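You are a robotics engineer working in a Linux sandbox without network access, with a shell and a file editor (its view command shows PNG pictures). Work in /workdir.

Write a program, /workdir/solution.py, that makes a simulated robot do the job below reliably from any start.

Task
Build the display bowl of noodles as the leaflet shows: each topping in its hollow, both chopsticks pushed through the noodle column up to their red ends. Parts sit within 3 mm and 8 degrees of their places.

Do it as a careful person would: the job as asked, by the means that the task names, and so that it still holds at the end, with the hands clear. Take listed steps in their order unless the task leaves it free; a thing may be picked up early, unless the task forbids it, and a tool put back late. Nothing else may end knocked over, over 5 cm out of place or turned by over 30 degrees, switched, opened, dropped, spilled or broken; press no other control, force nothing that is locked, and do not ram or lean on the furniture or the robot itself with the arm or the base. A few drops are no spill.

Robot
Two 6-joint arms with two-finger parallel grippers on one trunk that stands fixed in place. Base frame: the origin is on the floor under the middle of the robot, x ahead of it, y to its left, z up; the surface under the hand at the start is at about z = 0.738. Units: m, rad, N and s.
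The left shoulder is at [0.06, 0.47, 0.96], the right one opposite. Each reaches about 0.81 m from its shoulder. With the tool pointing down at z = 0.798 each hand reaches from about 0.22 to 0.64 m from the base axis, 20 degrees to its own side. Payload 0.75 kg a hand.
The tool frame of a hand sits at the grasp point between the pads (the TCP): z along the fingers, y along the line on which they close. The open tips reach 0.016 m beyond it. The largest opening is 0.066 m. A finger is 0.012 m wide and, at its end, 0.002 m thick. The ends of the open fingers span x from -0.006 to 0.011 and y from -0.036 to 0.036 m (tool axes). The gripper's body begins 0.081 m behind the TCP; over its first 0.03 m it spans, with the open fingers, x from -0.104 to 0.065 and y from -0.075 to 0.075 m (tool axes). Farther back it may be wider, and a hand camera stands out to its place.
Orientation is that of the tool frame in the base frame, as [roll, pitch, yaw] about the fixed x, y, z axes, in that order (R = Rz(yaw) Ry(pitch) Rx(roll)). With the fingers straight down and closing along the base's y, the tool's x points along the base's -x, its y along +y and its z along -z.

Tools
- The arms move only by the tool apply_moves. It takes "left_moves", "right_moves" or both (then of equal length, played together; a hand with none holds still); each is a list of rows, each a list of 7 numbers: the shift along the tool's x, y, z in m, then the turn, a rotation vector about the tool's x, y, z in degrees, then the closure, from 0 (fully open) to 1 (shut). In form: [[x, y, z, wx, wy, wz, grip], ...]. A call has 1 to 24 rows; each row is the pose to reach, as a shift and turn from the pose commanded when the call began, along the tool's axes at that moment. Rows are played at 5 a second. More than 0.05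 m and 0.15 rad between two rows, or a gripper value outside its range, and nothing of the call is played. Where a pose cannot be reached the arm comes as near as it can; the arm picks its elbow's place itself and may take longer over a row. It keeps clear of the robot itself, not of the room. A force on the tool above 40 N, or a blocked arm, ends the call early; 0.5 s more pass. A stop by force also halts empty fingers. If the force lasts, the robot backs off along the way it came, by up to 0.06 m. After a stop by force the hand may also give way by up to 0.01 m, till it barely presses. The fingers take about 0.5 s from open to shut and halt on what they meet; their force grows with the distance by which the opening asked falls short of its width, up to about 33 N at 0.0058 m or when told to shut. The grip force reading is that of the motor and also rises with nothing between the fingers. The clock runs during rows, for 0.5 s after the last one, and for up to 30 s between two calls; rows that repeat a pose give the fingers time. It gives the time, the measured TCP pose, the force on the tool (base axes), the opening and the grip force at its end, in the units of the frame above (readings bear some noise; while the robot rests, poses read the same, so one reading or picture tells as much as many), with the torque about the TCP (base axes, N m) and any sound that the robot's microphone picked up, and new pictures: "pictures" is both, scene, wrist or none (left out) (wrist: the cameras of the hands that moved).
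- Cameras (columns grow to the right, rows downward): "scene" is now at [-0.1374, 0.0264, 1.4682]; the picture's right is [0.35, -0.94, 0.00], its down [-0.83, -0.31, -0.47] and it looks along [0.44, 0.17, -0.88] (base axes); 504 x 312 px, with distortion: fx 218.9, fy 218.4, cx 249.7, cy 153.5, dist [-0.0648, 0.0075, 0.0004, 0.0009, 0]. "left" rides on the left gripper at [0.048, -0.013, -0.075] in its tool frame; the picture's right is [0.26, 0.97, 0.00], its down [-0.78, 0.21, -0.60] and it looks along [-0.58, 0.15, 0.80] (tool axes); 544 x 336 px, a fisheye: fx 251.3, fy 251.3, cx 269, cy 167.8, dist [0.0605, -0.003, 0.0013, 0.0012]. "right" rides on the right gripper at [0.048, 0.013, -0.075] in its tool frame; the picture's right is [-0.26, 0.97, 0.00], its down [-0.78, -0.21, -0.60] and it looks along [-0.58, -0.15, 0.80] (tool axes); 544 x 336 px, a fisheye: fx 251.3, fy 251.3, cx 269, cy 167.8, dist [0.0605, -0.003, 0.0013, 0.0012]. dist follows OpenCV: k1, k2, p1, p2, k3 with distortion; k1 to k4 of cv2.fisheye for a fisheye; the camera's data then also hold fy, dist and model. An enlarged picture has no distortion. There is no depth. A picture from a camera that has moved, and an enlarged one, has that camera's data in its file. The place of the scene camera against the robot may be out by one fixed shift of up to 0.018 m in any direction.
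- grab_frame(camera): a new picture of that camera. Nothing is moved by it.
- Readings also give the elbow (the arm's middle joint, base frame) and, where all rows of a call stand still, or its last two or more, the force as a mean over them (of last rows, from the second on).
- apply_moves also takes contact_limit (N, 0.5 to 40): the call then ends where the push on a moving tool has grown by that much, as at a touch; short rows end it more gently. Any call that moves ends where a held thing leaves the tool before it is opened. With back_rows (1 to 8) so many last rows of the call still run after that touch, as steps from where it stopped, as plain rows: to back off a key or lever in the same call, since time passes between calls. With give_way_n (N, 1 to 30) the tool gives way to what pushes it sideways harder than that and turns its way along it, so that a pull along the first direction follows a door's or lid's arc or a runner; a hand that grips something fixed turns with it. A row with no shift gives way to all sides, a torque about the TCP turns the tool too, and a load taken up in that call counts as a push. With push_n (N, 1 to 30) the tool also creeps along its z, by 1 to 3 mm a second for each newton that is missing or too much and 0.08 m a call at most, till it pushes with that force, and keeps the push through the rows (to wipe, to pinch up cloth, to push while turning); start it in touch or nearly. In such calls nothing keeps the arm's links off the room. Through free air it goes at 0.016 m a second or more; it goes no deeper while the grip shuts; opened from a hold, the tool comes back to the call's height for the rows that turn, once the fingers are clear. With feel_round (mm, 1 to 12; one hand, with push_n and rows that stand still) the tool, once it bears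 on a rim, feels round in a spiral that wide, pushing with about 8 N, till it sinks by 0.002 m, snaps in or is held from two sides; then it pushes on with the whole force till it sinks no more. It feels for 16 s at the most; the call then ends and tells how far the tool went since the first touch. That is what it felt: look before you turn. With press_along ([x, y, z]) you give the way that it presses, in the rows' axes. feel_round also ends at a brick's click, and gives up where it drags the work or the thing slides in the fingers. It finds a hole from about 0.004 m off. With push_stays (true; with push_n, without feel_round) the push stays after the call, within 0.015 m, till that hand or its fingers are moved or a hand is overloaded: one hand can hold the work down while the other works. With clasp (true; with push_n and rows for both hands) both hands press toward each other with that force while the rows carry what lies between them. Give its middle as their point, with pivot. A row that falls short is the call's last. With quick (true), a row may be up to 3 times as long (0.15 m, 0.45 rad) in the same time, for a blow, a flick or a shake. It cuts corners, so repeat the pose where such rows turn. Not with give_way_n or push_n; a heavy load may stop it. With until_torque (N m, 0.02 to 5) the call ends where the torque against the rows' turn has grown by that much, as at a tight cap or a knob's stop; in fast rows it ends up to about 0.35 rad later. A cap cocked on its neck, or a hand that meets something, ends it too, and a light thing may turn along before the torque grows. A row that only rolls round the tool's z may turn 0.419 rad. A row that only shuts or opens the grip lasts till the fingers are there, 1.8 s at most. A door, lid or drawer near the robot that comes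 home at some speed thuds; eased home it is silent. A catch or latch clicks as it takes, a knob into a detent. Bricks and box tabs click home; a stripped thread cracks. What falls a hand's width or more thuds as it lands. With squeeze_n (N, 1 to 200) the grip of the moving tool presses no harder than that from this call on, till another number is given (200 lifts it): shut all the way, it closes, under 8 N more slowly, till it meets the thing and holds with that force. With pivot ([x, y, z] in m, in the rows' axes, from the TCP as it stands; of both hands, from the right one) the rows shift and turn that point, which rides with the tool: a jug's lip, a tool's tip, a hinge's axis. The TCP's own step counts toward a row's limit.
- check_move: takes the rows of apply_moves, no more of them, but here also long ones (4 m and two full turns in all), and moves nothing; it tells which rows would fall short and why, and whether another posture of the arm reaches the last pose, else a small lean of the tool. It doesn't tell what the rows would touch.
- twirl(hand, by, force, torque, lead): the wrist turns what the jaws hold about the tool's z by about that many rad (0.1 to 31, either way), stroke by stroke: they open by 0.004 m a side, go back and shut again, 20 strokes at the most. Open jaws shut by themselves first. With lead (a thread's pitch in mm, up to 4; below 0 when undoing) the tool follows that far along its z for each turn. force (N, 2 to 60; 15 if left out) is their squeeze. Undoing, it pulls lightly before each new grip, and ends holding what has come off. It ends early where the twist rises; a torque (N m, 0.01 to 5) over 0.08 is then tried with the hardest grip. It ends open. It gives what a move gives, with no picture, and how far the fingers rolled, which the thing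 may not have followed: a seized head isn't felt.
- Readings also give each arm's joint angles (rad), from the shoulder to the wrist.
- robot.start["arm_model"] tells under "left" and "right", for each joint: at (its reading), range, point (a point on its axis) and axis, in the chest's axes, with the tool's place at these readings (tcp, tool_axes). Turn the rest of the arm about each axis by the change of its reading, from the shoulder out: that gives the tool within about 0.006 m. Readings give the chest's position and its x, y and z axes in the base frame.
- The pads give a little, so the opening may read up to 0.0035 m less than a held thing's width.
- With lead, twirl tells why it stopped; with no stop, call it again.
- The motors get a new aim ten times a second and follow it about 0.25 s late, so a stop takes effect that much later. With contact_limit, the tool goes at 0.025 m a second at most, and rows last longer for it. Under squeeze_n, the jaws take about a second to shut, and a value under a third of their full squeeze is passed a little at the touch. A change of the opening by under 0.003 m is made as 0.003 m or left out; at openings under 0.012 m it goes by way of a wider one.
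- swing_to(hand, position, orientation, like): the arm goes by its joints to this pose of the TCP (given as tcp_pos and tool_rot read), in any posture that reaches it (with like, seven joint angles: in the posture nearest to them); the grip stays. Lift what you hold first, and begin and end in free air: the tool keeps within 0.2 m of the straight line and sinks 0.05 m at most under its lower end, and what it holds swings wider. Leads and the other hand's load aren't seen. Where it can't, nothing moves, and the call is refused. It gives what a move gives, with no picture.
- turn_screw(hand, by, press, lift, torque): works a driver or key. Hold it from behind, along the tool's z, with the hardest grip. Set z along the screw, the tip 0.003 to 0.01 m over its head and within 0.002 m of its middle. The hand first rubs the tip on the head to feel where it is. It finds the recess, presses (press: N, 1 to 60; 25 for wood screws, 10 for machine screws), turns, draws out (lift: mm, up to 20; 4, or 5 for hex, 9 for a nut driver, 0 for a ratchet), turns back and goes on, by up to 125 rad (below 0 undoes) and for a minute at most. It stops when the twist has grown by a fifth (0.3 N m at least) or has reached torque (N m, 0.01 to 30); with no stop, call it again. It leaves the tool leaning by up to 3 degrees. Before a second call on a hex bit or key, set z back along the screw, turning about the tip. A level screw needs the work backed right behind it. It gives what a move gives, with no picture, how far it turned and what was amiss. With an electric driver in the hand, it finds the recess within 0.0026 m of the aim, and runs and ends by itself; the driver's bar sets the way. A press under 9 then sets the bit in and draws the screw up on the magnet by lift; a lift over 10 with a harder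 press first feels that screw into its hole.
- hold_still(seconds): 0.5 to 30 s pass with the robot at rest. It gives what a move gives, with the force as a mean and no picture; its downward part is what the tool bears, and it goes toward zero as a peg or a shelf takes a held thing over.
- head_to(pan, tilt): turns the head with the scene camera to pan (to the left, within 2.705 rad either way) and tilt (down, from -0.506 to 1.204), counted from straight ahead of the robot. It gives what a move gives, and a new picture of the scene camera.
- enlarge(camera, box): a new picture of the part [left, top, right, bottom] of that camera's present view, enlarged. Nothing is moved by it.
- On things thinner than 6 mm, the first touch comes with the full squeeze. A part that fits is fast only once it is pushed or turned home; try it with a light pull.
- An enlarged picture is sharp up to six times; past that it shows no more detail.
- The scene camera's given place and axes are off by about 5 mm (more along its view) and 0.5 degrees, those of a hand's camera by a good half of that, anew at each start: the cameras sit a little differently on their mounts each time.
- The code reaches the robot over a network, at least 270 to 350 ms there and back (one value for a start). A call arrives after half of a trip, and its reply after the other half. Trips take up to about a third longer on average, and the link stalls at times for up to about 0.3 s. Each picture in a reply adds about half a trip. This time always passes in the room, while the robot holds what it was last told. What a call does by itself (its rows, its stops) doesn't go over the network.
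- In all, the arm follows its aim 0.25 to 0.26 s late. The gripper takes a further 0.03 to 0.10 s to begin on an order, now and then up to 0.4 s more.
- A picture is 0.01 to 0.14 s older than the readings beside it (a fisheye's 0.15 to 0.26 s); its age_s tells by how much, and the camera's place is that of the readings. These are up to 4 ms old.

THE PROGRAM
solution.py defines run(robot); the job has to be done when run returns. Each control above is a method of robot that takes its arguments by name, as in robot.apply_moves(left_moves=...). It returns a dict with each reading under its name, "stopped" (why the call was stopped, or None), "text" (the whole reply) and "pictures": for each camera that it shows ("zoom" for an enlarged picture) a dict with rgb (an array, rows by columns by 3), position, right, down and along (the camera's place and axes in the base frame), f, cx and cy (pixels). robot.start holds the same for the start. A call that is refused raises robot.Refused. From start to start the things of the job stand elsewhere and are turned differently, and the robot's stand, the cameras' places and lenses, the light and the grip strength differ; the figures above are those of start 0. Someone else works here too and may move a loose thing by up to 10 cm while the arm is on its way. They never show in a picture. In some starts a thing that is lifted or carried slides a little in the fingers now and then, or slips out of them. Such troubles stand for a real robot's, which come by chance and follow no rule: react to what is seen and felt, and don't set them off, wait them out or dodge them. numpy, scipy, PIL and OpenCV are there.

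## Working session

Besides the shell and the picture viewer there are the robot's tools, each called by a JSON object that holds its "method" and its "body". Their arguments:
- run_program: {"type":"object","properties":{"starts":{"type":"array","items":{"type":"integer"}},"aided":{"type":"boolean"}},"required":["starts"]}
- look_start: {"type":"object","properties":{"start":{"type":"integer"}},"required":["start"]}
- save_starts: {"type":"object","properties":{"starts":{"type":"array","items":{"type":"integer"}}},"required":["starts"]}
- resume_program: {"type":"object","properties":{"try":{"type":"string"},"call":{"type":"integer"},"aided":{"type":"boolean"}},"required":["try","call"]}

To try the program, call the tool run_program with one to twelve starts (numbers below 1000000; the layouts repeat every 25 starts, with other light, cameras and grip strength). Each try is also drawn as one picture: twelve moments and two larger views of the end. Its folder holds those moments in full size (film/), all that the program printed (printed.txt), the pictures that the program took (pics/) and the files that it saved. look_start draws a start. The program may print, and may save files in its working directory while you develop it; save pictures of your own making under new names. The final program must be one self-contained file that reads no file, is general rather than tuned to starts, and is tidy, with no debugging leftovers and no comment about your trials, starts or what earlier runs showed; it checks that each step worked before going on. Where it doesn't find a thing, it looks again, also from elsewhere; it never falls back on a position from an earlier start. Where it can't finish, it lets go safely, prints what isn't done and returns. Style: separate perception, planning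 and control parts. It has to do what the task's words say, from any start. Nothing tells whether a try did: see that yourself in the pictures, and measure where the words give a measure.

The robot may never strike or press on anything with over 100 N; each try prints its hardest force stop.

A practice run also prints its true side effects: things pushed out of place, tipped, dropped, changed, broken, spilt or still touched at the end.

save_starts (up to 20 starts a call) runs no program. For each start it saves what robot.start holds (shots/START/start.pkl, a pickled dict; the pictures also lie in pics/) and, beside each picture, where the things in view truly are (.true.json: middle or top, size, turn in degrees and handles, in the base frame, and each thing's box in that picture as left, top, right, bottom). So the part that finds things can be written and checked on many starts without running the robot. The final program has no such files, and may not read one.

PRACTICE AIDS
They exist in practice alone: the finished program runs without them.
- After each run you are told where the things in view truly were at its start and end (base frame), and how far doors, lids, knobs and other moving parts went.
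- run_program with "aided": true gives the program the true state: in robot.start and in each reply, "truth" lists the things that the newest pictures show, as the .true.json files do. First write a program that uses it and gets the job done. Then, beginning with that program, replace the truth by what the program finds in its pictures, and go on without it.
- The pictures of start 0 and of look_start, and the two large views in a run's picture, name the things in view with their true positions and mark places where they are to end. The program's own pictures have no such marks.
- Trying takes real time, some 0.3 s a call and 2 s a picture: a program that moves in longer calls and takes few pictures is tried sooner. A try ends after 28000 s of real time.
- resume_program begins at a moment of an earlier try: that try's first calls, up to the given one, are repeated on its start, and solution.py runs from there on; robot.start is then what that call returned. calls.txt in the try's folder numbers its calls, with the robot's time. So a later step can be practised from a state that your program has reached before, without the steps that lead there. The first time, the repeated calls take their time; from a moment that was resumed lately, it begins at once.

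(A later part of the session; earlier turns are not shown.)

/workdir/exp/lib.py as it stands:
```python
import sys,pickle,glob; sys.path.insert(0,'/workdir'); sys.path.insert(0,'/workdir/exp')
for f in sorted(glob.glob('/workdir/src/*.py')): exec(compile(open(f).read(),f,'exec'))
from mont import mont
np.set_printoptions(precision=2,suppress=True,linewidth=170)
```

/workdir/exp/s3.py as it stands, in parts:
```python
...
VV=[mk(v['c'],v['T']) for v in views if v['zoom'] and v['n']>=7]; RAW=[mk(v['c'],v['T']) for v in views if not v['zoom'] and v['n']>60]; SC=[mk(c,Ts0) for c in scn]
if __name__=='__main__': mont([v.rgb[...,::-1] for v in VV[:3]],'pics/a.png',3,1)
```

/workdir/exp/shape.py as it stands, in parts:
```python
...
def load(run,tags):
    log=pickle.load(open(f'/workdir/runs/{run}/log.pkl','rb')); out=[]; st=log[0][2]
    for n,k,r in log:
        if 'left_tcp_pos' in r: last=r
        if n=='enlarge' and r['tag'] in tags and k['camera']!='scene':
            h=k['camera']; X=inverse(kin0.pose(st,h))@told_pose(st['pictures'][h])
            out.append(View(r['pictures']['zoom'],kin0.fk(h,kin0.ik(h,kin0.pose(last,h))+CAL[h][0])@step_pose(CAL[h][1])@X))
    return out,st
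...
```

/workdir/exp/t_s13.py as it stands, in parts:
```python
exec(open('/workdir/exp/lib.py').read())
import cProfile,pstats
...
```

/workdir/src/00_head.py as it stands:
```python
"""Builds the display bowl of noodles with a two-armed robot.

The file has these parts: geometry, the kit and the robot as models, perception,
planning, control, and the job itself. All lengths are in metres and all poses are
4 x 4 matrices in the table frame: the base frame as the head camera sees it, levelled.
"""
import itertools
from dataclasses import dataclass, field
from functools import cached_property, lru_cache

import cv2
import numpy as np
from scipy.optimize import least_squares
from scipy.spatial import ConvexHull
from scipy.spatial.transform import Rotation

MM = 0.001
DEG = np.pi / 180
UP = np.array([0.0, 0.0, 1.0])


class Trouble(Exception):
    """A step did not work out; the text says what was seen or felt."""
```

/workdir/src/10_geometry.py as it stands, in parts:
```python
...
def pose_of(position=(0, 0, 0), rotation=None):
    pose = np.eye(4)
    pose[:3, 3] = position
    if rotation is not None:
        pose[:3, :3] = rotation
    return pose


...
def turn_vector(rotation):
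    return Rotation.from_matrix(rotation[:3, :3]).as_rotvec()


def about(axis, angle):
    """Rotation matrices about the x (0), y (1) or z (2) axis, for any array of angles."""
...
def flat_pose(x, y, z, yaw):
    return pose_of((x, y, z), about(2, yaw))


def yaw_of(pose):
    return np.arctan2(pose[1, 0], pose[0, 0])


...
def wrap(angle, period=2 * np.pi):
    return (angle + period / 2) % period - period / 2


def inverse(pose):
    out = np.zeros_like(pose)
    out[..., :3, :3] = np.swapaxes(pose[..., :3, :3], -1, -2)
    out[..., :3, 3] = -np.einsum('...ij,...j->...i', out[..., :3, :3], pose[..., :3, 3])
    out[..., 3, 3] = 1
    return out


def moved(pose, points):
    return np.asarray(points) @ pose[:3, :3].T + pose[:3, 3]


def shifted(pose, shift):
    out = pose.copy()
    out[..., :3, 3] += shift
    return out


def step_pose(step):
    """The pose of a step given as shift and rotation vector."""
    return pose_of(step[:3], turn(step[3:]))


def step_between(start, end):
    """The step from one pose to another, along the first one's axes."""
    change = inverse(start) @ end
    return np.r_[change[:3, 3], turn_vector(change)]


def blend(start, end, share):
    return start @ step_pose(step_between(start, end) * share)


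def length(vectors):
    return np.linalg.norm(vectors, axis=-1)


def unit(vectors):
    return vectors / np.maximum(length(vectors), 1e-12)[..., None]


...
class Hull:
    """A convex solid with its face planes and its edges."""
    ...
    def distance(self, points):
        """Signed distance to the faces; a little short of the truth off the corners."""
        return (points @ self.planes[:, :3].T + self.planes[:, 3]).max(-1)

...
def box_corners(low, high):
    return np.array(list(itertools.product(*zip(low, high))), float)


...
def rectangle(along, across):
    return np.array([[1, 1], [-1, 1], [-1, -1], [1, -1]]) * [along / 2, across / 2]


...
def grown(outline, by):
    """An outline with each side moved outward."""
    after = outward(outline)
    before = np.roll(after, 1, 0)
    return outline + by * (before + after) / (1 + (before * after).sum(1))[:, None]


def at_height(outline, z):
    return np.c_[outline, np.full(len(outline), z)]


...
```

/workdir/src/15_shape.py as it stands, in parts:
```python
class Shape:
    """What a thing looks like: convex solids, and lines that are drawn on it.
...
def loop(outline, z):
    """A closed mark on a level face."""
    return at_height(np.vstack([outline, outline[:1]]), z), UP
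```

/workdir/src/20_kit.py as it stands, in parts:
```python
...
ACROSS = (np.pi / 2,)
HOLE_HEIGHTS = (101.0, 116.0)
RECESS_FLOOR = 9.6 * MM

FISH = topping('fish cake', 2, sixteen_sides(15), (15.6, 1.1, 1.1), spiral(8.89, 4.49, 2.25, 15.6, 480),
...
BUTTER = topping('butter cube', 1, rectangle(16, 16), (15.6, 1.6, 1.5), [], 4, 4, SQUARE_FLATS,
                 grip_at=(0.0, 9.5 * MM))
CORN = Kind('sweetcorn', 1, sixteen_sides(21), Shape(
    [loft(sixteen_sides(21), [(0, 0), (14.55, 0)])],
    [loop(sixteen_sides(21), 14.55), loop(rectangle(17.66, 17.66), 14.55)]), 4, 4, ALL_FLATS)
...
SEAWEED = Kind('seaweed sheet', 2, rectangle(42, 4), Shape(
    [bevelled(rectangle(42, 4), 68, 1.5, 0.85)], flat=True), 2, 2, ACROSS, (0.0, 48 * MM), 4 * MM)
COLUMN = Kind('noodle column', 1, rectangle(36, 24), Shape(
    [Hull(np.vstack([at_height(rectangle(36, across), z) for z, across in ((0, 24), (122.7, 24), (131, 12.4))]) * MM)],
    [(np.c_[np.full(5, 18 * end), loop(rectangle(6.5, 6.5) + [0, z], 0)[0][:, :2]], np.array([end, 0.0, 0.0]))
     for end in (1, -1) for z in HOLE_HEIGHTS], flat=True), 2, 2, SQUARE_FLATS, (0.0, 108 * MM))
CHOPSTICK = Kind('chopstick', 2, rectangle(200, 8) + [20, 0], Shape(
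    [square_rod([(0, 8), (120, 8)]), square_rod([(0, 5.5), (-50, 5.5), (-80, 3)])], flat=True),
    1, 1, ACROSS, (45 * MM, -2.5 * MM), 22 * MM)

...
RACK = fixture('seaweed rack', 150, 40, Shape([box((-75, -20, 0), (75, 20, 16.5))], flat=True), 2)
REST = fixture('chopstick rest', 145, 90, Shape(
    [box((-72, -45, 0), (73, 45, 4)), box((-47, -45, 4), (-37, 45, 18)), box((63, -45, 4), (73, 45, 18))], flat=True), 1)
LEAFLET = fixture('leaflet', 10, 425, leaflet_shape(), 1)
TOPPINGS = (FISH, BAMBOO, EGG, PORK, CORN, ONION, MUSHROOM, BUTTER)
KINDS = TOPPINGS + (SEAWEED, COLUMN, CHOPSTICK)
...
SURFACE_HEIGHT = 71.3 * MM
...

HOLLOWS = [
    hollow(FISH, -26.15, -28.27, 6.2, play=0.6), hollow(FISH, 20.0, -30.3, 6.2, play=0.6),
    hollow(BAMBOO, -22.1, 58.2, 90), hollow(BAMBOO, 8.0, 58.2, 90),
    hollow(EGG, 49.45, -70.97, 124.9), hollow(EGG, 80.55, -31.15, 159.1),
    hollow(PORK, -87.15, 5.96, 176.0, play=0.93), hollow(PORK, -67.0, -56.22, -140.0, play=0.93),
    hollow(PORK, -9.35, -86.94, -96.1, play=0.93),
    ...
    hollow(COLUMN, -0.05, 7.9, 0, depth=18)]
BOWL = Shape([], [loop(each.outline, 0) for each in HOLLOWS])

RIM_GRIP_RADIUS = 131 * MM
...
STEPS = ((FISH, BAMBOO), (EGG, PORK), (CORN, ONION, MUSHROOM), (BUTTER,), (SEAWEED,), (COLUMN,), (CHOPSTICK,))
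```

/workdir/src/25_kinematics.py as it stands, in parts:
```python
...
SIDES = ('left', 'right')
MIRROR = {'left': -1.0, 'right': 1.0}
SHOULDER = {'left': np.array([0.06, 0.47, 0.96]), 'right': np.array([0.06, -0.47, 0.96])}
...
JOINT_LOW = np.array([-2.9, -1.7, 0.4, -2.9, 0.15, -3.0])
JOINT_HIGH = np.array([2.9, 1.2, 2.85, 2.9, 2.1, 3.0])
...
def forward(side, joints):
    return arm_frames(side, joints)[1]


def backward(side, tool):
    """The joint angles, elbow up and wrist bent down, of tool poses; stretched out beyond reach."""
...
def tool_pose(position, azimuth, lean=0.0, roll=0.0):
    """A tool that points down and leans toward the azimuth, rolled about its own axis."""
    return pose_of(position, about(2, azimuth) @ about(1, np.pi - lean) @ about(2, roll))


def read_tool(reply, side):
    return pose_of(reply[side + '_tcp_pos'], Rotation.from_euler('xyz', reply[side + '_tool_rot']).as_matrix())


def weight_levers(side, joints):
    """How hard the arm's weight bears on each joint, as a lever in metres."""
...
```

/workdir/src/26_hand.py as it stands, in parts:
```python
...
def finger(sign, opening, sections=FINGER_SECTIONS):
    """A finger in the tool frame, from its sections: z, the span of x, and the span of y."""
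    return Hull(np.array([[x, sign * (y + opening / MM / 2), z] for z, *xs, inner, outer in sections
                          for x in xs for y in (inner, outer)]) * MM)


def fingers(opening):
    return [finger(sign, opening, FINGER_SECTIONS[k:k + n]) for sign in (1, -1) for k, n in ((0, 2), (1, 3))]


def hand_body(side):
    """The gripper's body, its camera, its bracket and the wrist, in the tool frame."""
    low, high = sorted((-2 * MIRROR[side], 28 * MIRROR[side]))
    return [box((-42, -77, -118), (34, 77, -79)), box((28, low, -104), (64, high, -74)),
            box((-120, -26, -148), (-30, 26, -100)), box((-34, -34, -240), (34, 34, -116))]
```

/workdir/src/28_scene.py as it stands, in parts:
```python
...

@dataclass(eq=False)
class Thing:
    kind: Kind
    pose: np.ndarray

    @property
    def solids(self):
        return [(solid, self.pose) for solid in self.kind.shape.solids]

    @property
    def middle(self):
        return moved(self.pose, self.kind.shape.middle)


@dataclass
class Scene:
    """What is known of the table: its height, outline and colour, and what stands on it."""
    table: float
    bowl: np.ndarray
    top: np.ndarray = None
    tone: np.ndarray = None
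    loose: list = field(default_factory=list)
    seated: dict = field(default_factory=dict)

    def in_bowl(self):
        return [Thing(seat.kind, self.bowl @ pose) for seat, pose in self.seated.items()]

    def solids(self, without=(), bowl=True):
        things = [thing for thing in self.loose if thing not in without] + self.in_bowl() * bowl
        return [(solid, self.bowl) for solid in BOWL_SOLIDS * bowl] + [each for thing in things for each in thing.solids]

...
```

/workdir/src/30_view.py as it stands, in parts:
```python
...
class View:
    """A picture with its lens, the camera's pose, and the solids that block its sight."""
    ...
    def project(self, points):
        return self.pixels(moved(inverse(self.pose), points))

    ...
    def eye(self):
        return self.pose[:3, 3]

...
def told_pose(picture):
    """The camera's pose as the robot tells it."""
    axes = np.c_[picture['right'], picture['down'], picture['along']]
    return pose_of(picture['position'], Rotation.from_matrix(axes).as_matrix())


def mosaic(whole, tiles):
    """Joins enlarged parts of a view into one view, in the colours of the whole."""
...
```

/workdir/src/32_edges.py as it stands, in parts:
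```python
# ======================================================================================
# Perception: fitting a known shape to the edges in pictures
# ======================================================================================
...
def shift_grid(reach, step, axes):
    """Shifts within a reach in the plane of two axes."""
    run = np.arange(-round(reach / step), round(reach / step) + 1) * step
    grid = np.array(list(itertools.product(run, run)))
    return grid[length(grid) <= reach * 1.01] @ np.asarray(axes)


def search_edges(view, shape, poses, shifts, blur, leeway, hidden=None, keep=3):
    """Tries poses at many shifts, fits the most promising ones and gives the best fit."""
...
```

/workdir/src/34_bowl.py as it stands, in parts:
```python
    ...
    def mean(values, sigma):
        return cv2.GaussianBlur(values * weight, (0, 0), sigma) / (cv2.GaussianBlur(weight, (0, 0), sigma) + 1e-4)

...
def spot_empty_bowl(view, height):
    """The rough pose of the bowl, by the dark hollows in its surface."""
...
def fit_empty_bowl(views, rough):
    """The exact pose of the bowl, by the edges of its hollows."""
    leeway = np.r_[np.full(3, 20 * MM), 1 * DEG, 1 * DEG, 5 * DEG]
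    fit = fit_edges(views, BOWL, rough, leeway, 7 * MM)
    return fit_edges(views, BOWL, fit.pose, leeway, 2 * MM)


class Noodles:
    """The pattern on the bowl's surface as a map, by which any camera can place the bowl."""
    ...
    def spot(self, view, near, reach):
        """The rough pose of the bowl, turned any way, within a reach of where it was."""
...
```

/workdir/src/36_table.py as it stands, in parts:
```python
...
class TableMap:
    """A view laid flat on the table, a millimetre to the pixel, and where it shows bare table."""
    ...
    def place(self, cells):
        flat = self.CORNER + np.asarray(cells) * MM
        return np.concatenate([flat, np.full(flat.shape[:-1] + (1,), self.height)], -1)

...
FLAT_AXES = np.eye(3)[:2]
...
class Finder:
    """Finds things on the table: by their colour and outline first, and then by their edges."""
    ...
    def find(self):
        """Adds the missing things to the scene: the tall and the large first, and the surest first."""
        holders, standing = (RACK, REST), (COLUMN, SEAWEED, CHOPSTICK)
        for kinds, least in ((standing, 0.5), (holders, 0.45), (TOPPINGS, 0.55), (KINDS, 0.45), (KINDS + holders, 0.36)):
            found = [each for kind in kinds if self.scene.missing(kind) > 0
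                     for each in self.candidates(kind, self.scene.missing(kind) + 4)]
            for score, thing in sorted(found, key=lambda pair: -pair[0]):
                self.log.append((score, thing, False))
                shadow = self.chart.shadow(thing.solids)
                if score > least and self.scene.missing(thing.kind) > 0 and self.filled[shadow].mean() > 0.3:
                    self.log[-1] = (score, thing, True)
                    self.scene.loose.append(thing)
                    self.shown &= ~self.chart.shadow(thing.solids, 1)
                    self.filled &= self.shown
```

```bash
cd /workdir && python3 - <<'EOF'
p='src/20_kit.py'; s=open(p).read()
a=s.index('@dataclass(eq=False)\nclass Hollow'); b=s.index('HOLLOWS = [')
s=s[:a]+'''@dataclass(eq=False)
class Seat:
    """A place for a part in the bowl, or in the part that is its host.

    The mouth is the part's pose as it enters, and the way is where it comes from.
    The bowl's origin is the middle of the noodles' surface.
    """
    kind: Kind
    mouth: np.ndarray
    depth: float
    play: float
    host: 'Seat' = None
    way: np.ndarray = field(default_factory=UP.copy)

    @property
    def home(self):
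        return self.mouth @ pose_of(-self.depth * self.way)

    @property
    def outline(self):
        return moved(self.mouth, at_height(grown(self.kind.outline, self.play), 0) * MM)[:, :2] / MM


def hollow(kind, x, y, yaw, depth=5.0, play=0.5):
    return Seat(kind, flat_pose(x * MM, y * MM, 0, yaw * DEG), depth * MM, play)


'''+s[b:]
s=s.replace('''BOWL = Shape([], [loop(each.outline, 0) for each in HOLLOWS])
''','''CORN_HOLLOW, SOCKET = (next(each for each in HOLLOWS if each.kind is kind) for kind in (CORN, COLUMN))
SEATS = HOLLOWS + [Seat(BUTTER, pose_of(UP * CORN.height), 5 * MM, 0.8, CORN_HOLLOW)] + [
    Seat(CHOPSTICK, pose_of(np.array([98, 0, z]) * MM), 80 * MM, 0.5, SOCKET, np.array([1.0, 0, 0])) for z in HOLE_HEIGHTS]
BOWL = Shape([], [loop(each.outline, 0) for each in HOLLOWS])
''')
s=s.replace("RECESS_FLOOR = 9.6 * MM\n","")
s=s.replace("2, 2, ACROSS, (0.0, 48 * MM), 4 * MM)","2, 2, ACROSS, (0.0, 34 * MM), 4 * MM)").replace("SQUARE_FLATS, (0.0, 108 * MM))","SQUARE_FLATS, (0.0, 66 * MM))").replace("(45 * MM, -2.5 * MM)","(40 * MM, -1.5 * MM)")
open(p,'w').write(s)
p='src/28_scene.py'; s=open(p).read()
s=s.replace('''    def solids(self, without=(), bowl=True):''','''    def host_of(self, seat):
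        return self.bowl if seat.host is None else self.bowl @ self.seated[seat.host]

    def solids(self, without=(), bowl=True):''')
open(p,'w').write(s)
p='src/36_table.py'; s=open(p).read()
s=s.replace("                self.log.append((score, thing, False))\n","").replace("                    self.log[-1] = (score, thing, True)\n","")
open(p,'w').write(s)
EOF
cat > src/27_calibration.py <<'EOF'


@dataclass
class Sighting:
    """A thing's pose as a hand's camera saw it, and its pose as the head saw it."""
    side: str
    joints: np.ndarray
    in_camera: np.ndarray
    pose: np.ndarray
    error: np.ndarray


class ArmModel:
    """Where a hand truly is at given joint readings.

    The errors are those of the readings, of the sag under the arm's weight, and of the
    hand's seat on the wrist.
    """
    LEEWAY = np.r_[np.full(3, 1.5 * DEG), np.full(3, 3 * DEG), np.full(6, 0.03), np.full(3, 1 * MM), np.full(3, 0.6 * DEG)]

    def __init__(self, side, mount):
        self.side, self.mount = side, mount
        self.adjust(np.eye(4), np.zeros(len(self.LEEWAY)))

    def adjust(self, base, errors):
        self.base, self.offsets, self.sag, self.seat = base, errors[:6], errors[6:12], step_pose(errors[12:])

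    def tool(self, joints):
        true = joints + self.offsets + self.sag * weight_levers(self.side, joints)
        return self.base @ forward(self.side, true) @ self.seat

    def camera(self, joints):
        return self.tool(joints) @ self.mount

    def joints(self, tool):
        joints = backward(self.side, inverse(self.base) @ tool @ inverse(self.seat)) - self.offsets
        return wrap(joints - self.sag * weight_levers(self.side, joints))


class Calibration:
    """Fits the models of both arms, and their place under the head, to all sightings so far."""
    LEEWAY = np.r_[np.full(3, 12 * MM), np.full(3, 0.6 * DEG), ArmModel.LEEWAY, ArmModel.LEEWAY]

    def __init__(self, models, head):
        self.models, self.head = models, pose_of(head)
        self.sightings = []
        self.values = np.zeros(len(self.LEEWAY))

    def apply(self, values):
        errors = values * self.LEEWAY
        base = self.head @ step_pose(errors[:6]) @ inverse(self.head)
        for side, part in zip(SIDES, np.split(errors[6:], 2)):
            self.models[side].adjust(base, part)

    def misses(self, values):
        self.apply(values)
        misses = [values]
        for side in SIDES:
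            own = [(each.joints, each.in_camera, each.pose, each.error) for each in self.sightings if each.side == side]
            if own:
                joints, in_camera, pose, error = map(np.array, zip(*own))
                apart = inverse(pose) @ self.models[side].camera(joints) @ in_camera
                misses.append((np.c_[apart[:, :3, 3], turn_vector(apart)] / error).ravel())
        return np.concatenate(misses)

    def add(self, sighting):
        self.sightings.append(sighting)
        self.values = least_squares(self.misses, self.values, loss='soft_l1', f_scale=2.0, max_nfev=25).x
        self.apply(self.values)
EOF
sed -i 's/Rotation.from_matrix(rotation\[:3, :3\])/Rotation.from_matrix(rotation[..., :3, :3])/' src/10_geometry.py
cat > src/38_eyes.py <<'EOF'


# ======================================================================================
# Perception: taking pictures with the head and with the hands
# ======================================================================================

def box_around(whole, points, aspect, least):
    """The box of a given aspect, within a view, that shows points."""
    pixels = whole.project(points)
    low, high = pixels.min(0), pixels.max(0)
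    width = min(max(high[0] - low[0], (high[1] - low[1]) * aspect, least), whole.size[0], whole.size[1] * aspect)
    size = np.array([width, width / aspect]).astype(int)
    corner = np.clip((low + high - size) / 2, 0, whole.size - size).astype(int)
    return [*corner.tolist(), *(corner + size).tolist()]


def bounds(shape, pose, margin):
    return moved(pose, box_corners(shape.corners.min(0) - margin, shape.corners.max(0) + margin))


class Head:
    """Looks over the table with the head camera, which stays where it is first turned."""
    ASPECT = 126 / 78
    BOWL_LEEWAY = np.r_[50 * MM, 50 * MM, 0.5 * MM, 0.1 * DEG, 0.1 * DEG, 10 * DEG]

    def __init__(self, robot):
        self.robot = robot
        robot.head_to(pan=0.0, tilt=0.85)
        robot.hold_still(seconds=0.5)
        self.pose = None
        self.noodles = None

    def whole(self):
        return View(self.robot.grab_frame(camera='scene')['pictures']['scene'], self.pose)

    def enlarged(self, box):
        return self.robot.enlarge(camera='scene', box=box)['pictures']['zoom']

    def first_look(self):
        """Finds the empty bowl, levels the camera by it and maps its surface; gives the scene."""
        whole = self.whole()
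        rough = spot_empty_bowl(whole, 0.81).pose
        halves = [rough[:3, 3] + at_height(rectangle(0.16, 0.26) + [x, 0], 0) for x in (-0.05, 0.05)]
        views = [View(self.enlarged(box_around(whole, half, self.ASPECT, 60)), whole.pose) for half in halves]
        fit = fit_empty_bowl(views, rough)
        if fit.support < 0.3:
            raise Trouble('the bowl is not to be seen')
        self.noodles = Noodles(views, fit.pose)
        bowl = flat_pose(*fit.pose[:3, 3], yaw_of(fit.pose))
        self.pose = bowl @ inverse(fit.pose) @ whole.pose
        return Scene(bowl[2, 3] - SURFACE_HEIGHT, bowl)

    def table_view(self, whole, table):
        """A sharp view of all the table within the arms' reach."""
        tiles = []
        for near, far, side, high in ((0.17, 0.46, 0.66, 0.02), (0.42, 0.78, 0.62, 0.13)):
            pixels = whole.project(box_corners((near, -side, table), (far, side, table + high)))
            low, high = np.maximum(pixels.min(0), 0), np.minimum(pixels.max(0), whole.size)
            height = max(78, high[1] - low[1] - 10)
            width = height * self.ASPECT
            top = np.clip((low[1] + high[1] - height) / 2, 0, whole.size[1] - height)
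            for left in np.linspace(low[0], high[0] - width, int(np.ceil((high[0] - low[0] - 8) / (width - 8)))):
                tiles.append(self.enlarged([int(left), int(top), int(left + width), int(top + height)]))
        return mosaic(whole, tiles)

    def survey(self, scene):
        """Finds the table's outline, the leaflet and all things that the head can see."""
        whole = self.whole()
        view = self.table_view(whole, scene.table)
        chart = TableMap(view, scene.table, rectangle(0.3, 0.7) + [0.47, scene.bowl[1, 3]])
        if scene.top is None:
            scene.top, scene.tone = chart.outline(chart.bare), chart.tone
            poses = [flat_pose(0.78, scene.bowl[1, 3], scene.table, yaw * DEG) for yaw in range(-20, 21, 4)]
            leeway = np.r_[20 * MM, 20 * MM, 1 * MM, 0.1 * DEG, 0.1 * DEG, 6 * DEG]
            board = search_edges(whole, LEAFLET.shape, poses, shift_grid(0.24, 8 * MM, FLAT_AXES), 5 * MM, leeway)
            scene.loose.append(Thing(LEAFLET, board.pose))
        Finder(chart, scene).find()


class HandEye:
    """Looks at things with a hand's camera."""
    VIEW_PLANE = np.eye(3)[:2]

    def __init__(self, robot, arm):
        self.robot, self.arm = robot, arm
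        self.lens = robot.start['pictures'][arm.side]

    def look(self, points, least=70):
        """An enlarged view of points."""
        model = self.arm.model
        pose = model.camera(self.arm.joints)
        picture = self.robot.enlarge(camera=self.arm.side, box=box_around(View(self.lens, pose), points, 1.0, least))
        back = inverse(model.mount)
        blockers = [Hull(moved(back, hull.corners)) for hull in fingers(self.arm.opening)]
        return View(picture['pictures']['zoom'], pose, blockers)

    def find_fingers(self):
        """Corrects the camera's place on the hand by where it shows the fingertips."""
        model, opening = self.arm.model, self.arm.opening
        tool = model.tool(self.arm.joints)
        tips = Shape([finger(sign, opening, FINGER_SECTIONS[:2]) for sign in (1, -1)])
        view = self.look(bounds(tips, tool, 6 * MM))
        view.pose, view.blockers = model.mount, []
        fit = search_edges(view, tips, [np.eye(4)], shift_grid(9 * MM, 0.5 * MM, self.VIEW_PLANE), 0.5 * MM,
                           np.r_[np.full(3, 3 * MM), np.full(3, 0.4 * DEG)], lambda _, points: points[:, 2] < -11 * MM)
        if fit.support > 0.35:
            model.mount = inverse(fit.pose) @ model.mount
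        return fit.support > 0.35

    def sighting(self, view, seen, known, error):
        return Sighting(self.arm.side, self.arm.joints, inverse(view.pose) @ seen, known, np.array(error))
EOF
cat > src/40_room.py <<'EOF'


# ======================================================================================
# Planning: room to move in
# ======================================================================================

class Relief:
    """The heights of solids on a square grid, with each solid widened by a margin."""

    def __init__(self, solids, floor, middle, half, step, margin):
        self.corner, self.step = np.asarray(middle)[:2] - half, step
        run = np.arange(int(2 * half / step) + 1) * step
        self.heights = np.full((len(run), len(run)), float(floor))
        for solid, pose in solids:
            corners = moved(pose, solid.corners)
            low = np.clip((corners.min(0)[:2] - margin - self.corner) / step, 0, len(run)).astype(int)
            high = np.clip((corners.max(0)[:2] + margin - self.corner) / step + 2, 0, len(run)).astype(int)
            if (high <= low).any():
                continue
            planes = solid.planes @ inverse(pose)
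            x, y = self.corner[0] + run[low[0]:high[0], None, None], self.corner[1] + run[low[1]:high[1], None]
            room = margin * length(planes[:, :2]) - planes[:, 3] - x * planes[:, 0] - y * planes[:, 1]
            up = planes[:, 2] > -1e-6
            top = (room[..., up] / np.maximum(planes[up, 2], 1e-6)).min(-1)
            bottom = (room[..., ~up] / planes[~up, 2]).max(-1)
            window = self.heights[low[0]:high[0], low[1]:high[1]]
            np.maximum(window, np.where(top > bottom, np.minimum(top, corners[:, 2].max()), floor), out=window)

    def lift(self, poses, points):
        """How far points that ride with each of many poses have to rise to clear the solids."""
        placed = points @ np.swapaxes(poses[..., :3, :3], -1, -2) + poses[..., None, :3, 3]
        cells = np.clip((placed[..., :2] - self.corner) / self.step + 0.5, 0, len(self.heights) - 1).astype(int)
        return (self.heights[cells[..., 0], cells[..., 1]] - placed[..., 2]).max(-1)


def table_relief(scene, margin, without=()):
    return Relief(scene.solids(without), scene.table, (0.4, 0.0), 0.9, 4 * MM, margin)


def skin(hulls, gap):
    """Points that cover the faces of solids."""
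    points = []
    for hull in hulls:
        low, high = hull.corners.min(0), hull.corners.max(0)
        grid = np.array(list(itertools.product(*map(np.linspace, low, high, ((high - low) / gap).astype(int) + 2))))
        depth = hull.distance(grid)
        points += [hull.corners, grid[(depth < 1e-6) & (depth > -0.7 * gap)]]
        points += [np.linspace(a, b, int(length(b - a) / gap) + 2)[1:-1] for a, b, _, _ in hull.edges]
    return np.vstack(points)


@lru_cache(maxsize=None)
def fingertip_points(opening_in_mm):
    return skin(fingers(opening_in_mm * MM)[::2], 3.5 * MM)


@lru_cache(maxsize=None)
def hand_points(side, opening_in_mm):
    return skin(fingers(opening_in_mm * MM)[1::2] + hand_body(side), 18 * MM)


def travel_path(model, start, goal, relief, points, gap):
    """Joint angles that take the points up, over all that is in the way, and down to a goal."""
    end = model.joints(goal)
    share = np.linspace(0, 1, 60)
    tools = model.tool(start + (end - start) * share[:, None])
    direct = tools[0, 2, 3] + (tools[-1, 2, 3] - tools[0, 2, 3]) * share
    heights = np.maximum(tools[:, 2, 3] + relief.lift(tools, points) + gap, direct)
    heights = np.minimum(np.maximum.accumulate(heights), np.maximum.accumulate(heights[::-1])[::-1])
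    run = np.r_[0, np.cumsum(length(np.diff(tools[:, :2, 3], axis=0)))]
    heights = (heights - 0.8 * np.maximum(np.abs(run[:, None] - run) - 20 * MM, 0)).max(1)
    heights = np.r_[np.linspace(direct[0], heights[0], 10), heights, np.linspace(heights[-1], direct[-1], 10)]
    tools = np.concatenate([tools[[0] * 10], tools, tools[[-1] * 10]])
    tools[:, 2, 3] = heights
    return np.clip(np.unwrap(model.joints(tools), axis=0), np.minimum(JOINT_LOW, start), np.maximum(JOINT_HIGH, start))
EOF
cat > src/42_transfers.py <<'EOF'


# ======================================================================================
# Planning: which hand takes a part, and how
# ======================================================================================

PAD = np.array([0.0, 0.0, TIP - 1.5 * MM])
HOVER = 40 * MM
PITCHES = np.arange(-50, 51, 10) * DEG
PLATFORM_EDGE = 0.215


@dataclass
class Hold:
    """The tool's pose in a part's frame, and the part's width between the fingers."""
    tool: np.ndarray
    width: float


@dataclass
class Transfer:
    side: str
    thing: Thing
    hold: Hold
    opening: float
    goal: np.ndarray
    seat: Seat
    cost: float


@lru_cache(maxsize=None)
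def holds_of(kind):
    holds = []
    for direction, half_turn, pitch in itertools.product(kind.grips, (0, np.pi), PITCHES):
        rotation = about(2, direction + half_turn - np.pi / 2) @ about(1, np.pi + pitch)
        point = np.array([kind.grip_at[0], 0, kind.grip_at[1] + 4 * MM * abs(np.sin(pitch)) * (kind in TOPPINGS)])
        holds.append(Hold(pose_of(point, rotation) @ pose_of(-PAD), kind.width(direction)))
    return holds


def release_opening(width):
    return max(width + 4 * MM, 13 * MM)


def posture_costs(model, tools):
    """How awkward tool poses are for an arm; infinite where it cannot take them."""
    joints = model.joints(tools)
    slack = np.minimum(joints - JOINT_LOW, JOINT_HIGH - joints)
    read = forward(model.side, joints)
    from_shoulder = length(read[..., :2, 3] - SHOULDER[model.side][:2])
    camera_down = -(tools[..., :3, :3] @ unit(PAD - model.mount[:3, 3]))[..., 2]
    costs = (np.clip(1 - slack / [0.3, 0.15, 0.5, 0.3, 0.25, 0.2], 0, 1) ** 2).sum(-1) * 3
    costs += 4 * (1 + tools[..., 2, 2]) + 3 * np.clip(0.85 - camera_down, 0, 1) + 0.3 * joints[..., 3] ** 2
    costs += np.clip((0.23 - from_shoulder) / 0.03, 0, 3) + np.clip((PLATFORM_EDGE + 0.01 - read[..., 0, 3]) / 0.02, 0, 2)
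    return np.where(slack.min(-1) > 0.02, costs, np.inf)


class Planner:
    """Weighs the ways of moving parts, in the scene as it is known when the planner is made."""
    FINGER_MARGINS = (6 * MM, 3.5 * MM, 1.5 * MM)
    TIGHTNESS = np.array([0.0, 0.7, 2.5, np.inf])

    def __init__(self, scene, models):
        self.scene, self.models = scene, models
        self._reliefs = {}

    def reliefs(self, thing, middle):
        key = (thing, *np.round(middle[:2], 3))
        if key not in self._reliefs:
            solids, floor = self.scene.solids([thing]), self.scene.table
            self._reliefs[key] = [Relief(solids, floor, middle, 0.26, 4 * MM, 9 * MM)] + [
                Relief(solids, floor, middle, 0.07, 1 * MM, margin) for margin in self.FINGER_MARGINS]
        return self._reliefs[key]

    def costs(self, side, thing, poses, holds, openings, approach):
        """The cost of each hold of a part at each of some poses that lie at one spot."""
        model = self.models[side]
        tools = np.asarray(poses)[:, None] @ np.array([hold.tool for hold in holds])
        costs = np.maximum(posture_costs(model, tools), 0.5 * posture_costs(model, shifted(tools, approach)))
        if np.isinf(costs).all():
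            return costs
        coarse, *fine = self.reliefs(thing, (tools[..., :3, :3] @ PAD + tools[..., :3, 3]).mean((0, 1)))
        sizes = np.broadcast_to(np.round(np.asarray(openings) / MM).astype(int), costs.shape)
        for size in np.unique(sizes):
            chosen = (sizes == size) & np.isfinite(costs)
            _, first, back = np.unique(np.round(tools[chosen], 5) + 0.0, True, True, axis=0)
            distinct = tools[chosen][first]
            touching = sum(relief.lift(distinct, fingertip_points(size)) > -1.5 * MM for relief in fine)
            low = np.clip(coarse.lift(distinct, hand_points(side, size)) / (12 * MM) + 1.4, 0, None)
            costs[chosen] += (self.TIGHTNESS[touching] + np.where(low < 1, low, np.inf))[back.ravel()]
        return costs

    def pick_costs(self, side, thing, pose):
        """The cost of each hold of a part that stands at a pose, and how far to open for it."""
        holds = holds_of(thing.kind)
        openings = np.array([[min(hold.width + more, FULL_OPENING) for hold in holds] for more in (16 * MM, 9 * MM)])
        costs = np.vstack([self.costs(side, thing, [pose], holds, each, UP * HOVER) for each in openings]) + [[0], [1]]
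        return costs.min(0), openings[costs.argmin(0), np.arange(len(holds))]

    def place_costs(self, side, thing, poses, approach):
        holds = holds_of(thing.kind)
        return self.costs(side, thing, poses, holds, [release_opening(hold.width) for hold in holds], approach)

    def seat_costs(self, side, thing, seat):
        """The poses in which a part fills a seat, and the cost of each hold at each of them."""
        home = self.scene.host_of(seat) @ seat.home
        poses = [home @ flat_pose(0, 0, 0, k * 2 * np.pi / seat.kind.turns) for k in range(seat.kind.turns)]
        return poses, self.place_costs(side, thing, poses, home[:3, :3] @ seat.way * (seat.depth + 20 * MM))

    def direct(self, thing, seats):
        """The ways of taking a part straight to one of some seats, the best for each hand and hold."""
        found, holds = [], holds_of(thing.kind)
        for side in SIDES:
            picks, openings = self.pick_costs(side, thing, thing.pose)
            for seat in seats if np.isfinite(picks).any() else []:
                poses, places = self.seat_costs(side, thing, seat)
                totals = picks + 1.5 * places.min(0)
                found += [Transfer(side, thing, holds[k], openings[k], poses[places[:, k].argmin()], seat, totals[k])
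                          for k in np.flatnonzero(np.isfinite(totals))]
        return sorted(found, key=lambda transfer: transfer.cost)
EOF
cat > src/50_arm.py <<'EOF'


# ======================================================================================
# Control: one arm
# ======================================================================================

def lag(side, joints, ways):
    """How far the joints stay from their aim after moving the given ways, each from -1 to 1."""
    lever = weight_levers(side, joints)[..., 1:2]
    sag = np.array([0, 2, 8, 0, 0, 0]) + lever * [0, 51.5, 0, 0, 0, 0]
    friction = np.array([3, 5, 7, 4, 4, 4]) + lever * [0, 23.5, 0, 0, 0, 0]
    return (sag - ways * friction) / 1000


def park_pose(side):
    return tool_pose([0.25, -0.55 * MIRROR[side], 1.05], 0)


class Arm:
    """Moves an arm along paths of joint angles, ahead of its friction and sag."""
    ROW_SHIFT, ROW_TURN, ROWS = 40 * MM, 0.13, 22

    def __init__(self, robot, side):
        self.robot, self.side = robot, side
        self.model = ArmModel(side, inverse(read_tool(robot.start, side)) @ told_pose(robot.start['pictures'][side]))
        self.grip = 0.0
        self.ways = np.zeros(6)
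        self.parked = True
        pose = park_pose(side)
        self.read(robot.swing_to(hand=side, position=pose[:3, 3].tolist(),
                                 orientation=Rotation.from_matrix(pose[:3, :3]).as_euler('xyz').tolist()))
        self.aim, self.wish = backward(side, pose), self.joints

    def read(self, reply):
        self.reply = reply
        self.joints = backward(self.side, read_tool(reply, self.side))
        self.opening = reply[self.side + '_gripper_width']

    @property
    def tool(self):
        return self.model.tool(self.joints)

    def rows(self, aims):
        steps = inverse(forward(self.side, self.aim)) @ forward(self.side, aims)
        return np.c_[steps[:, :3, 3], turn_vector(steps) / DEG, np.full(len(aims), self.grip)].tolist()

    def play(self, aims, **options):
        """Plays aims for the joints as rows; gives what cut them short, if anything did."""
        reply = self.robot.apply_moves(**{self.side + '_moves': self.rows(np.array(aims))}, pictures='none', **options)
        self.read(reply)
        self.aim = aims[-1]
        cut = reply['stopped'] or next((key for key in reply if 'out of reach' in key), None)
        if cut:
            self.aim = self.wish = self.joints
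            self.ways = np.zeros(6)
        return cut

    def follow(self, path, speed=1.0, free=True):
        """Moves along a path; in free air, where the joints come to rest tells where their aim is."""
        self.parked = False
        path = np.vstack([self.joints if free else self.wish, path])
        tools = forward(self.side, path)
        steps = inverse(tools[:-1]) @ tools[1:]
        sizes = np.maximum(length(steps[:, :3, 3]) / (self.ROW_SHIFT - 8 * MM), length(turn_vector(steps)) / self.ROW_TURN)
        run = np.r_[0, np.cumsum(sizes / speed + 1e-9)]
        ends = np.linspace(0, run[-1], int(run[-1] / (self.ROWS - 3)) + 2)
        for begin, end in zip(ends, ends[1:]):
            count = int(np.ceil(end - begin)) + 2 * (end - begin > 0.5)
            pace = np.minimum(np.minimum(np.arange(count) + 1, count - np.arange(count)), 2.5)
            marks = np.r_[begin, begin + (end - begin) * np.cumsum(pace) / pace.sum()]
            points = np.array([np.interp(marks, run, angles) for angles in path.T]).T
            aims = []
            for before, point in zip(points, points[1:]):
                self.ways = np.clip(self.ways + (point - before) / 0.0008, -1, 1)
                aims.append(point - lag(self.side, point, self.ways))
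            self.wish = points[-1]
            cut = self.play(self.spaced(aims))
            if cut:
                raise Halt(cut)
        if free:
            self.aim = self.aim + 0.8 * (self.joints - self.wish) * (np.abs(self.ways) == 1)

    def spaced(self, aims):
        """Aims with more of them put in where two lie too far apart for a row."""
        spaced = [self.aim]
        for aim in aims:
            step = step_between(*forward(self.side, [spaced[-1], aim]))
            count = int(max(length(step[:3]) / 0.048, length(step[3:]) / 0.145)) + 1
            spaced += list(np.linspace(spaced[-1], aim, count + 1)[1:])
        return spaced[1:]

    def line(self, goals, speed=0.5, free=True):
        """Moves the tool in straight lines through goals."""
        goals = [self.tool if free else self.model.tool(self.wish)] + list(goals)
        tools = [blend(a, b, share) for a, b in zip(goals, goals[1:]) for share in np.linspace(0, 1, 9)[1:]]
        self.follow(self.model.joints(np.array(tools)), speed, free)

    def settle(self, goal, point, across=0.5 * MM, height=1.5 * MM, tries=4):
        """Brings a point that rides with the tool to where the goal has it.

        The wrist makes the last correction across, as its steps are the finest.
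        """
        for _ in range(tries):
            miss = moved(goal, point) - moved(self.tool, point)
            if length(miss[:2]) < across and abs(miss[2]) < height:
                return True
            joints = self.model.joints(goal)
            if abs(miss[2]) < height and length(miss[:2]) < 3 * MM:
                joints = self.by_wrist(goal, point)
            self.follow([np.where(np.abs(joints - self.joints) > 0.001, joints, self.joints)])
        return False

    def by_wrist(self, goal, point):
        """The joint angles at which the wrist alone has brought a point over its place."""
        def misses(wrist):
            tool = self.model.tool(np.r_[self.joints[:3], wrist])
            return np.r_[(moved(tool, point) - moved(goal, point))[:2] / MM, turn_vector(tool @ inverse(goal)) / (2 * DEG)]

        return np.r_[self.joints[:3], least_squares(misses, self.joints[3:]).x]

    def open_to(self, opening):
        self.grip = float(np.clip(1 - opening / FULL_OPENING, 0, 1))
        self.play([self.aim] * 2)

    def shut(self):
        self.grip = 1.0
        self.play([self.aim] * 3)
EOF
python3 - <<'EOF'
p='/workdir/src/00_head.py'; s=open(p).read()
s+='''

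class Halt(Trouble):
    """The robot ended a move early."""
'''
open(p,'w').write(s)
EOF
cat > /workdir/exp/t_p1.py <<'EOF'
exec(open('/workdir/exp/lib.py').read()); import time
SC=pickle.load(open('/workdir/exp/scenes.pkl','rb')); ALL={k.name:k for k in KINDS+(RACK,REST,LEAFLET)}
log=pickle.load(open('/workdir/runs/010_start0/log.pkl','rb')); st=log[0][2]
models={h:ArmModel(h,inverse(read_tool(st,h))@told_pose(st['pictures'][h])) for h in SIDES}
def scene_of(s):
    d=SC[s]; return Scene(d['table'],d['bowl'].copy(),d['top'],None,[Thing(ALL[n],p.copy()) for n,p in d['loose']])
def pitch(t): return round(np.arcsin(t.hold.tool[2,0])/DEG)
if __name__=='__main__':
  for s in map(int,sys.argv[1:]):
    sc=scene_of(s)
    for step in STEPS:
        while True:
            t0=time.time(); P=Planner(sc,models); seats=[x for x in SEATS if x.kind in step and x not in sc.seated and (x.host is None or x.host in sc.seated)]
            c=[t for th in sc.loose if th.kind in step for t in P.direct(th,[x for x in seats if x.kind is th.kind])[:1]]
            if not c:
                print('  left',[th.kind.name for th in sc.loose if th.kind in step]); break
            t=min(c,key=lambda t:t.cost); print(s,t.thing.kind.name,t.side,t.thing.pose[:2,3],SEATS.index(t.seat),pitch(t),round(t.cost,1),round(time.time()-t0,1))
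            sc.loose.remove(t.thing); sc.seated[t.seat]=inverse(sc.bowl)@sc.host_of(t.seat)@t.seat.home
EOF
cd /workdir && python3 exp/t_p1.py 15 17
```

```text
15 bamboo shoot right [ 0.43 -0.53] 3 0 0.0 0.5
15 bamboo shoot right [ 0.49 -0.29] 2 -10 0.7 0.3
15 fish cake left [0.35 0.29] 0 30 1.4 0.2
15 fish cake left [0.65 0.1 ] 1 -40 6.5 0.1
  left []
15 pork slice right [0.28 0.09] 8 10 0.2 0.7
15 pork slice left [0.35 0.18] 7 -10 1.1 0.3
15 pork slice left [0.34 0.37] 6 20 1.2 0.1
  left ['egg half', 'egg half']
15 spring onion right [ 0.33 -0.35] 10 10 0.2 0.3
15 sweetcorn right [ 0.65 -0.28] 9 20 0.7 0.1
15 mushroom left [0.3  0.26] 11 30 2.5 0.1
  left []
  left []
15 seaweed sheet left [0.51 0.26] 13 50 5.3 0.1
  left ['seaweed sheet']
15 noodle column right [ 0.4  -0.34] 14 0 0.0 0.1
  left []
15 chopstick right [ 0.56 -0.39] 16 0 0.0 0.1
15 chopstick right [ 0.51 -0.41] 17 0 0.0 0.1
  left []
17 fish cake left [0.4  0.41] 0 0 0.0 0.5
17 fish cake left [0.33 0.53] 1 0 0.0 0.2
17 bamboo shoot left [0.25 0.08] 2 10 0.2 0.2
  left ['bamboo shoot']
17 egg half left [0.41 0.35] 4 0 0.0 0.8
17 pork slice left [0.48 0.47] 6 0 0.0 0.7
17 pork slice left [0.32 0.39] 7 0 0.0 0.3
17 pork slice left [0.26 0.48] 8 10 1.4 0.1
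  left ['egg half']
17 mushroom left [0.57 0.51] 11 0 0.0 0.2
17 sweetcorn right [ 0.37 -0.29] 9 20 1.2 0.1
17 spring onion right [ 0.36 -0.12] 10 -30 4.7 0.1
  left []
  left ['butter cube']
17 seaweed sheet left [0.53 0.31] 13 10 0.2 0.2
  left ['seaweed sheet']
17 noodle column right [ 0.3  -0.24] 14 40 2.6 0.1
  left []
17 chopstick right [ 0.57 -0.23] 17 30 1.6 0.1
  left []
```

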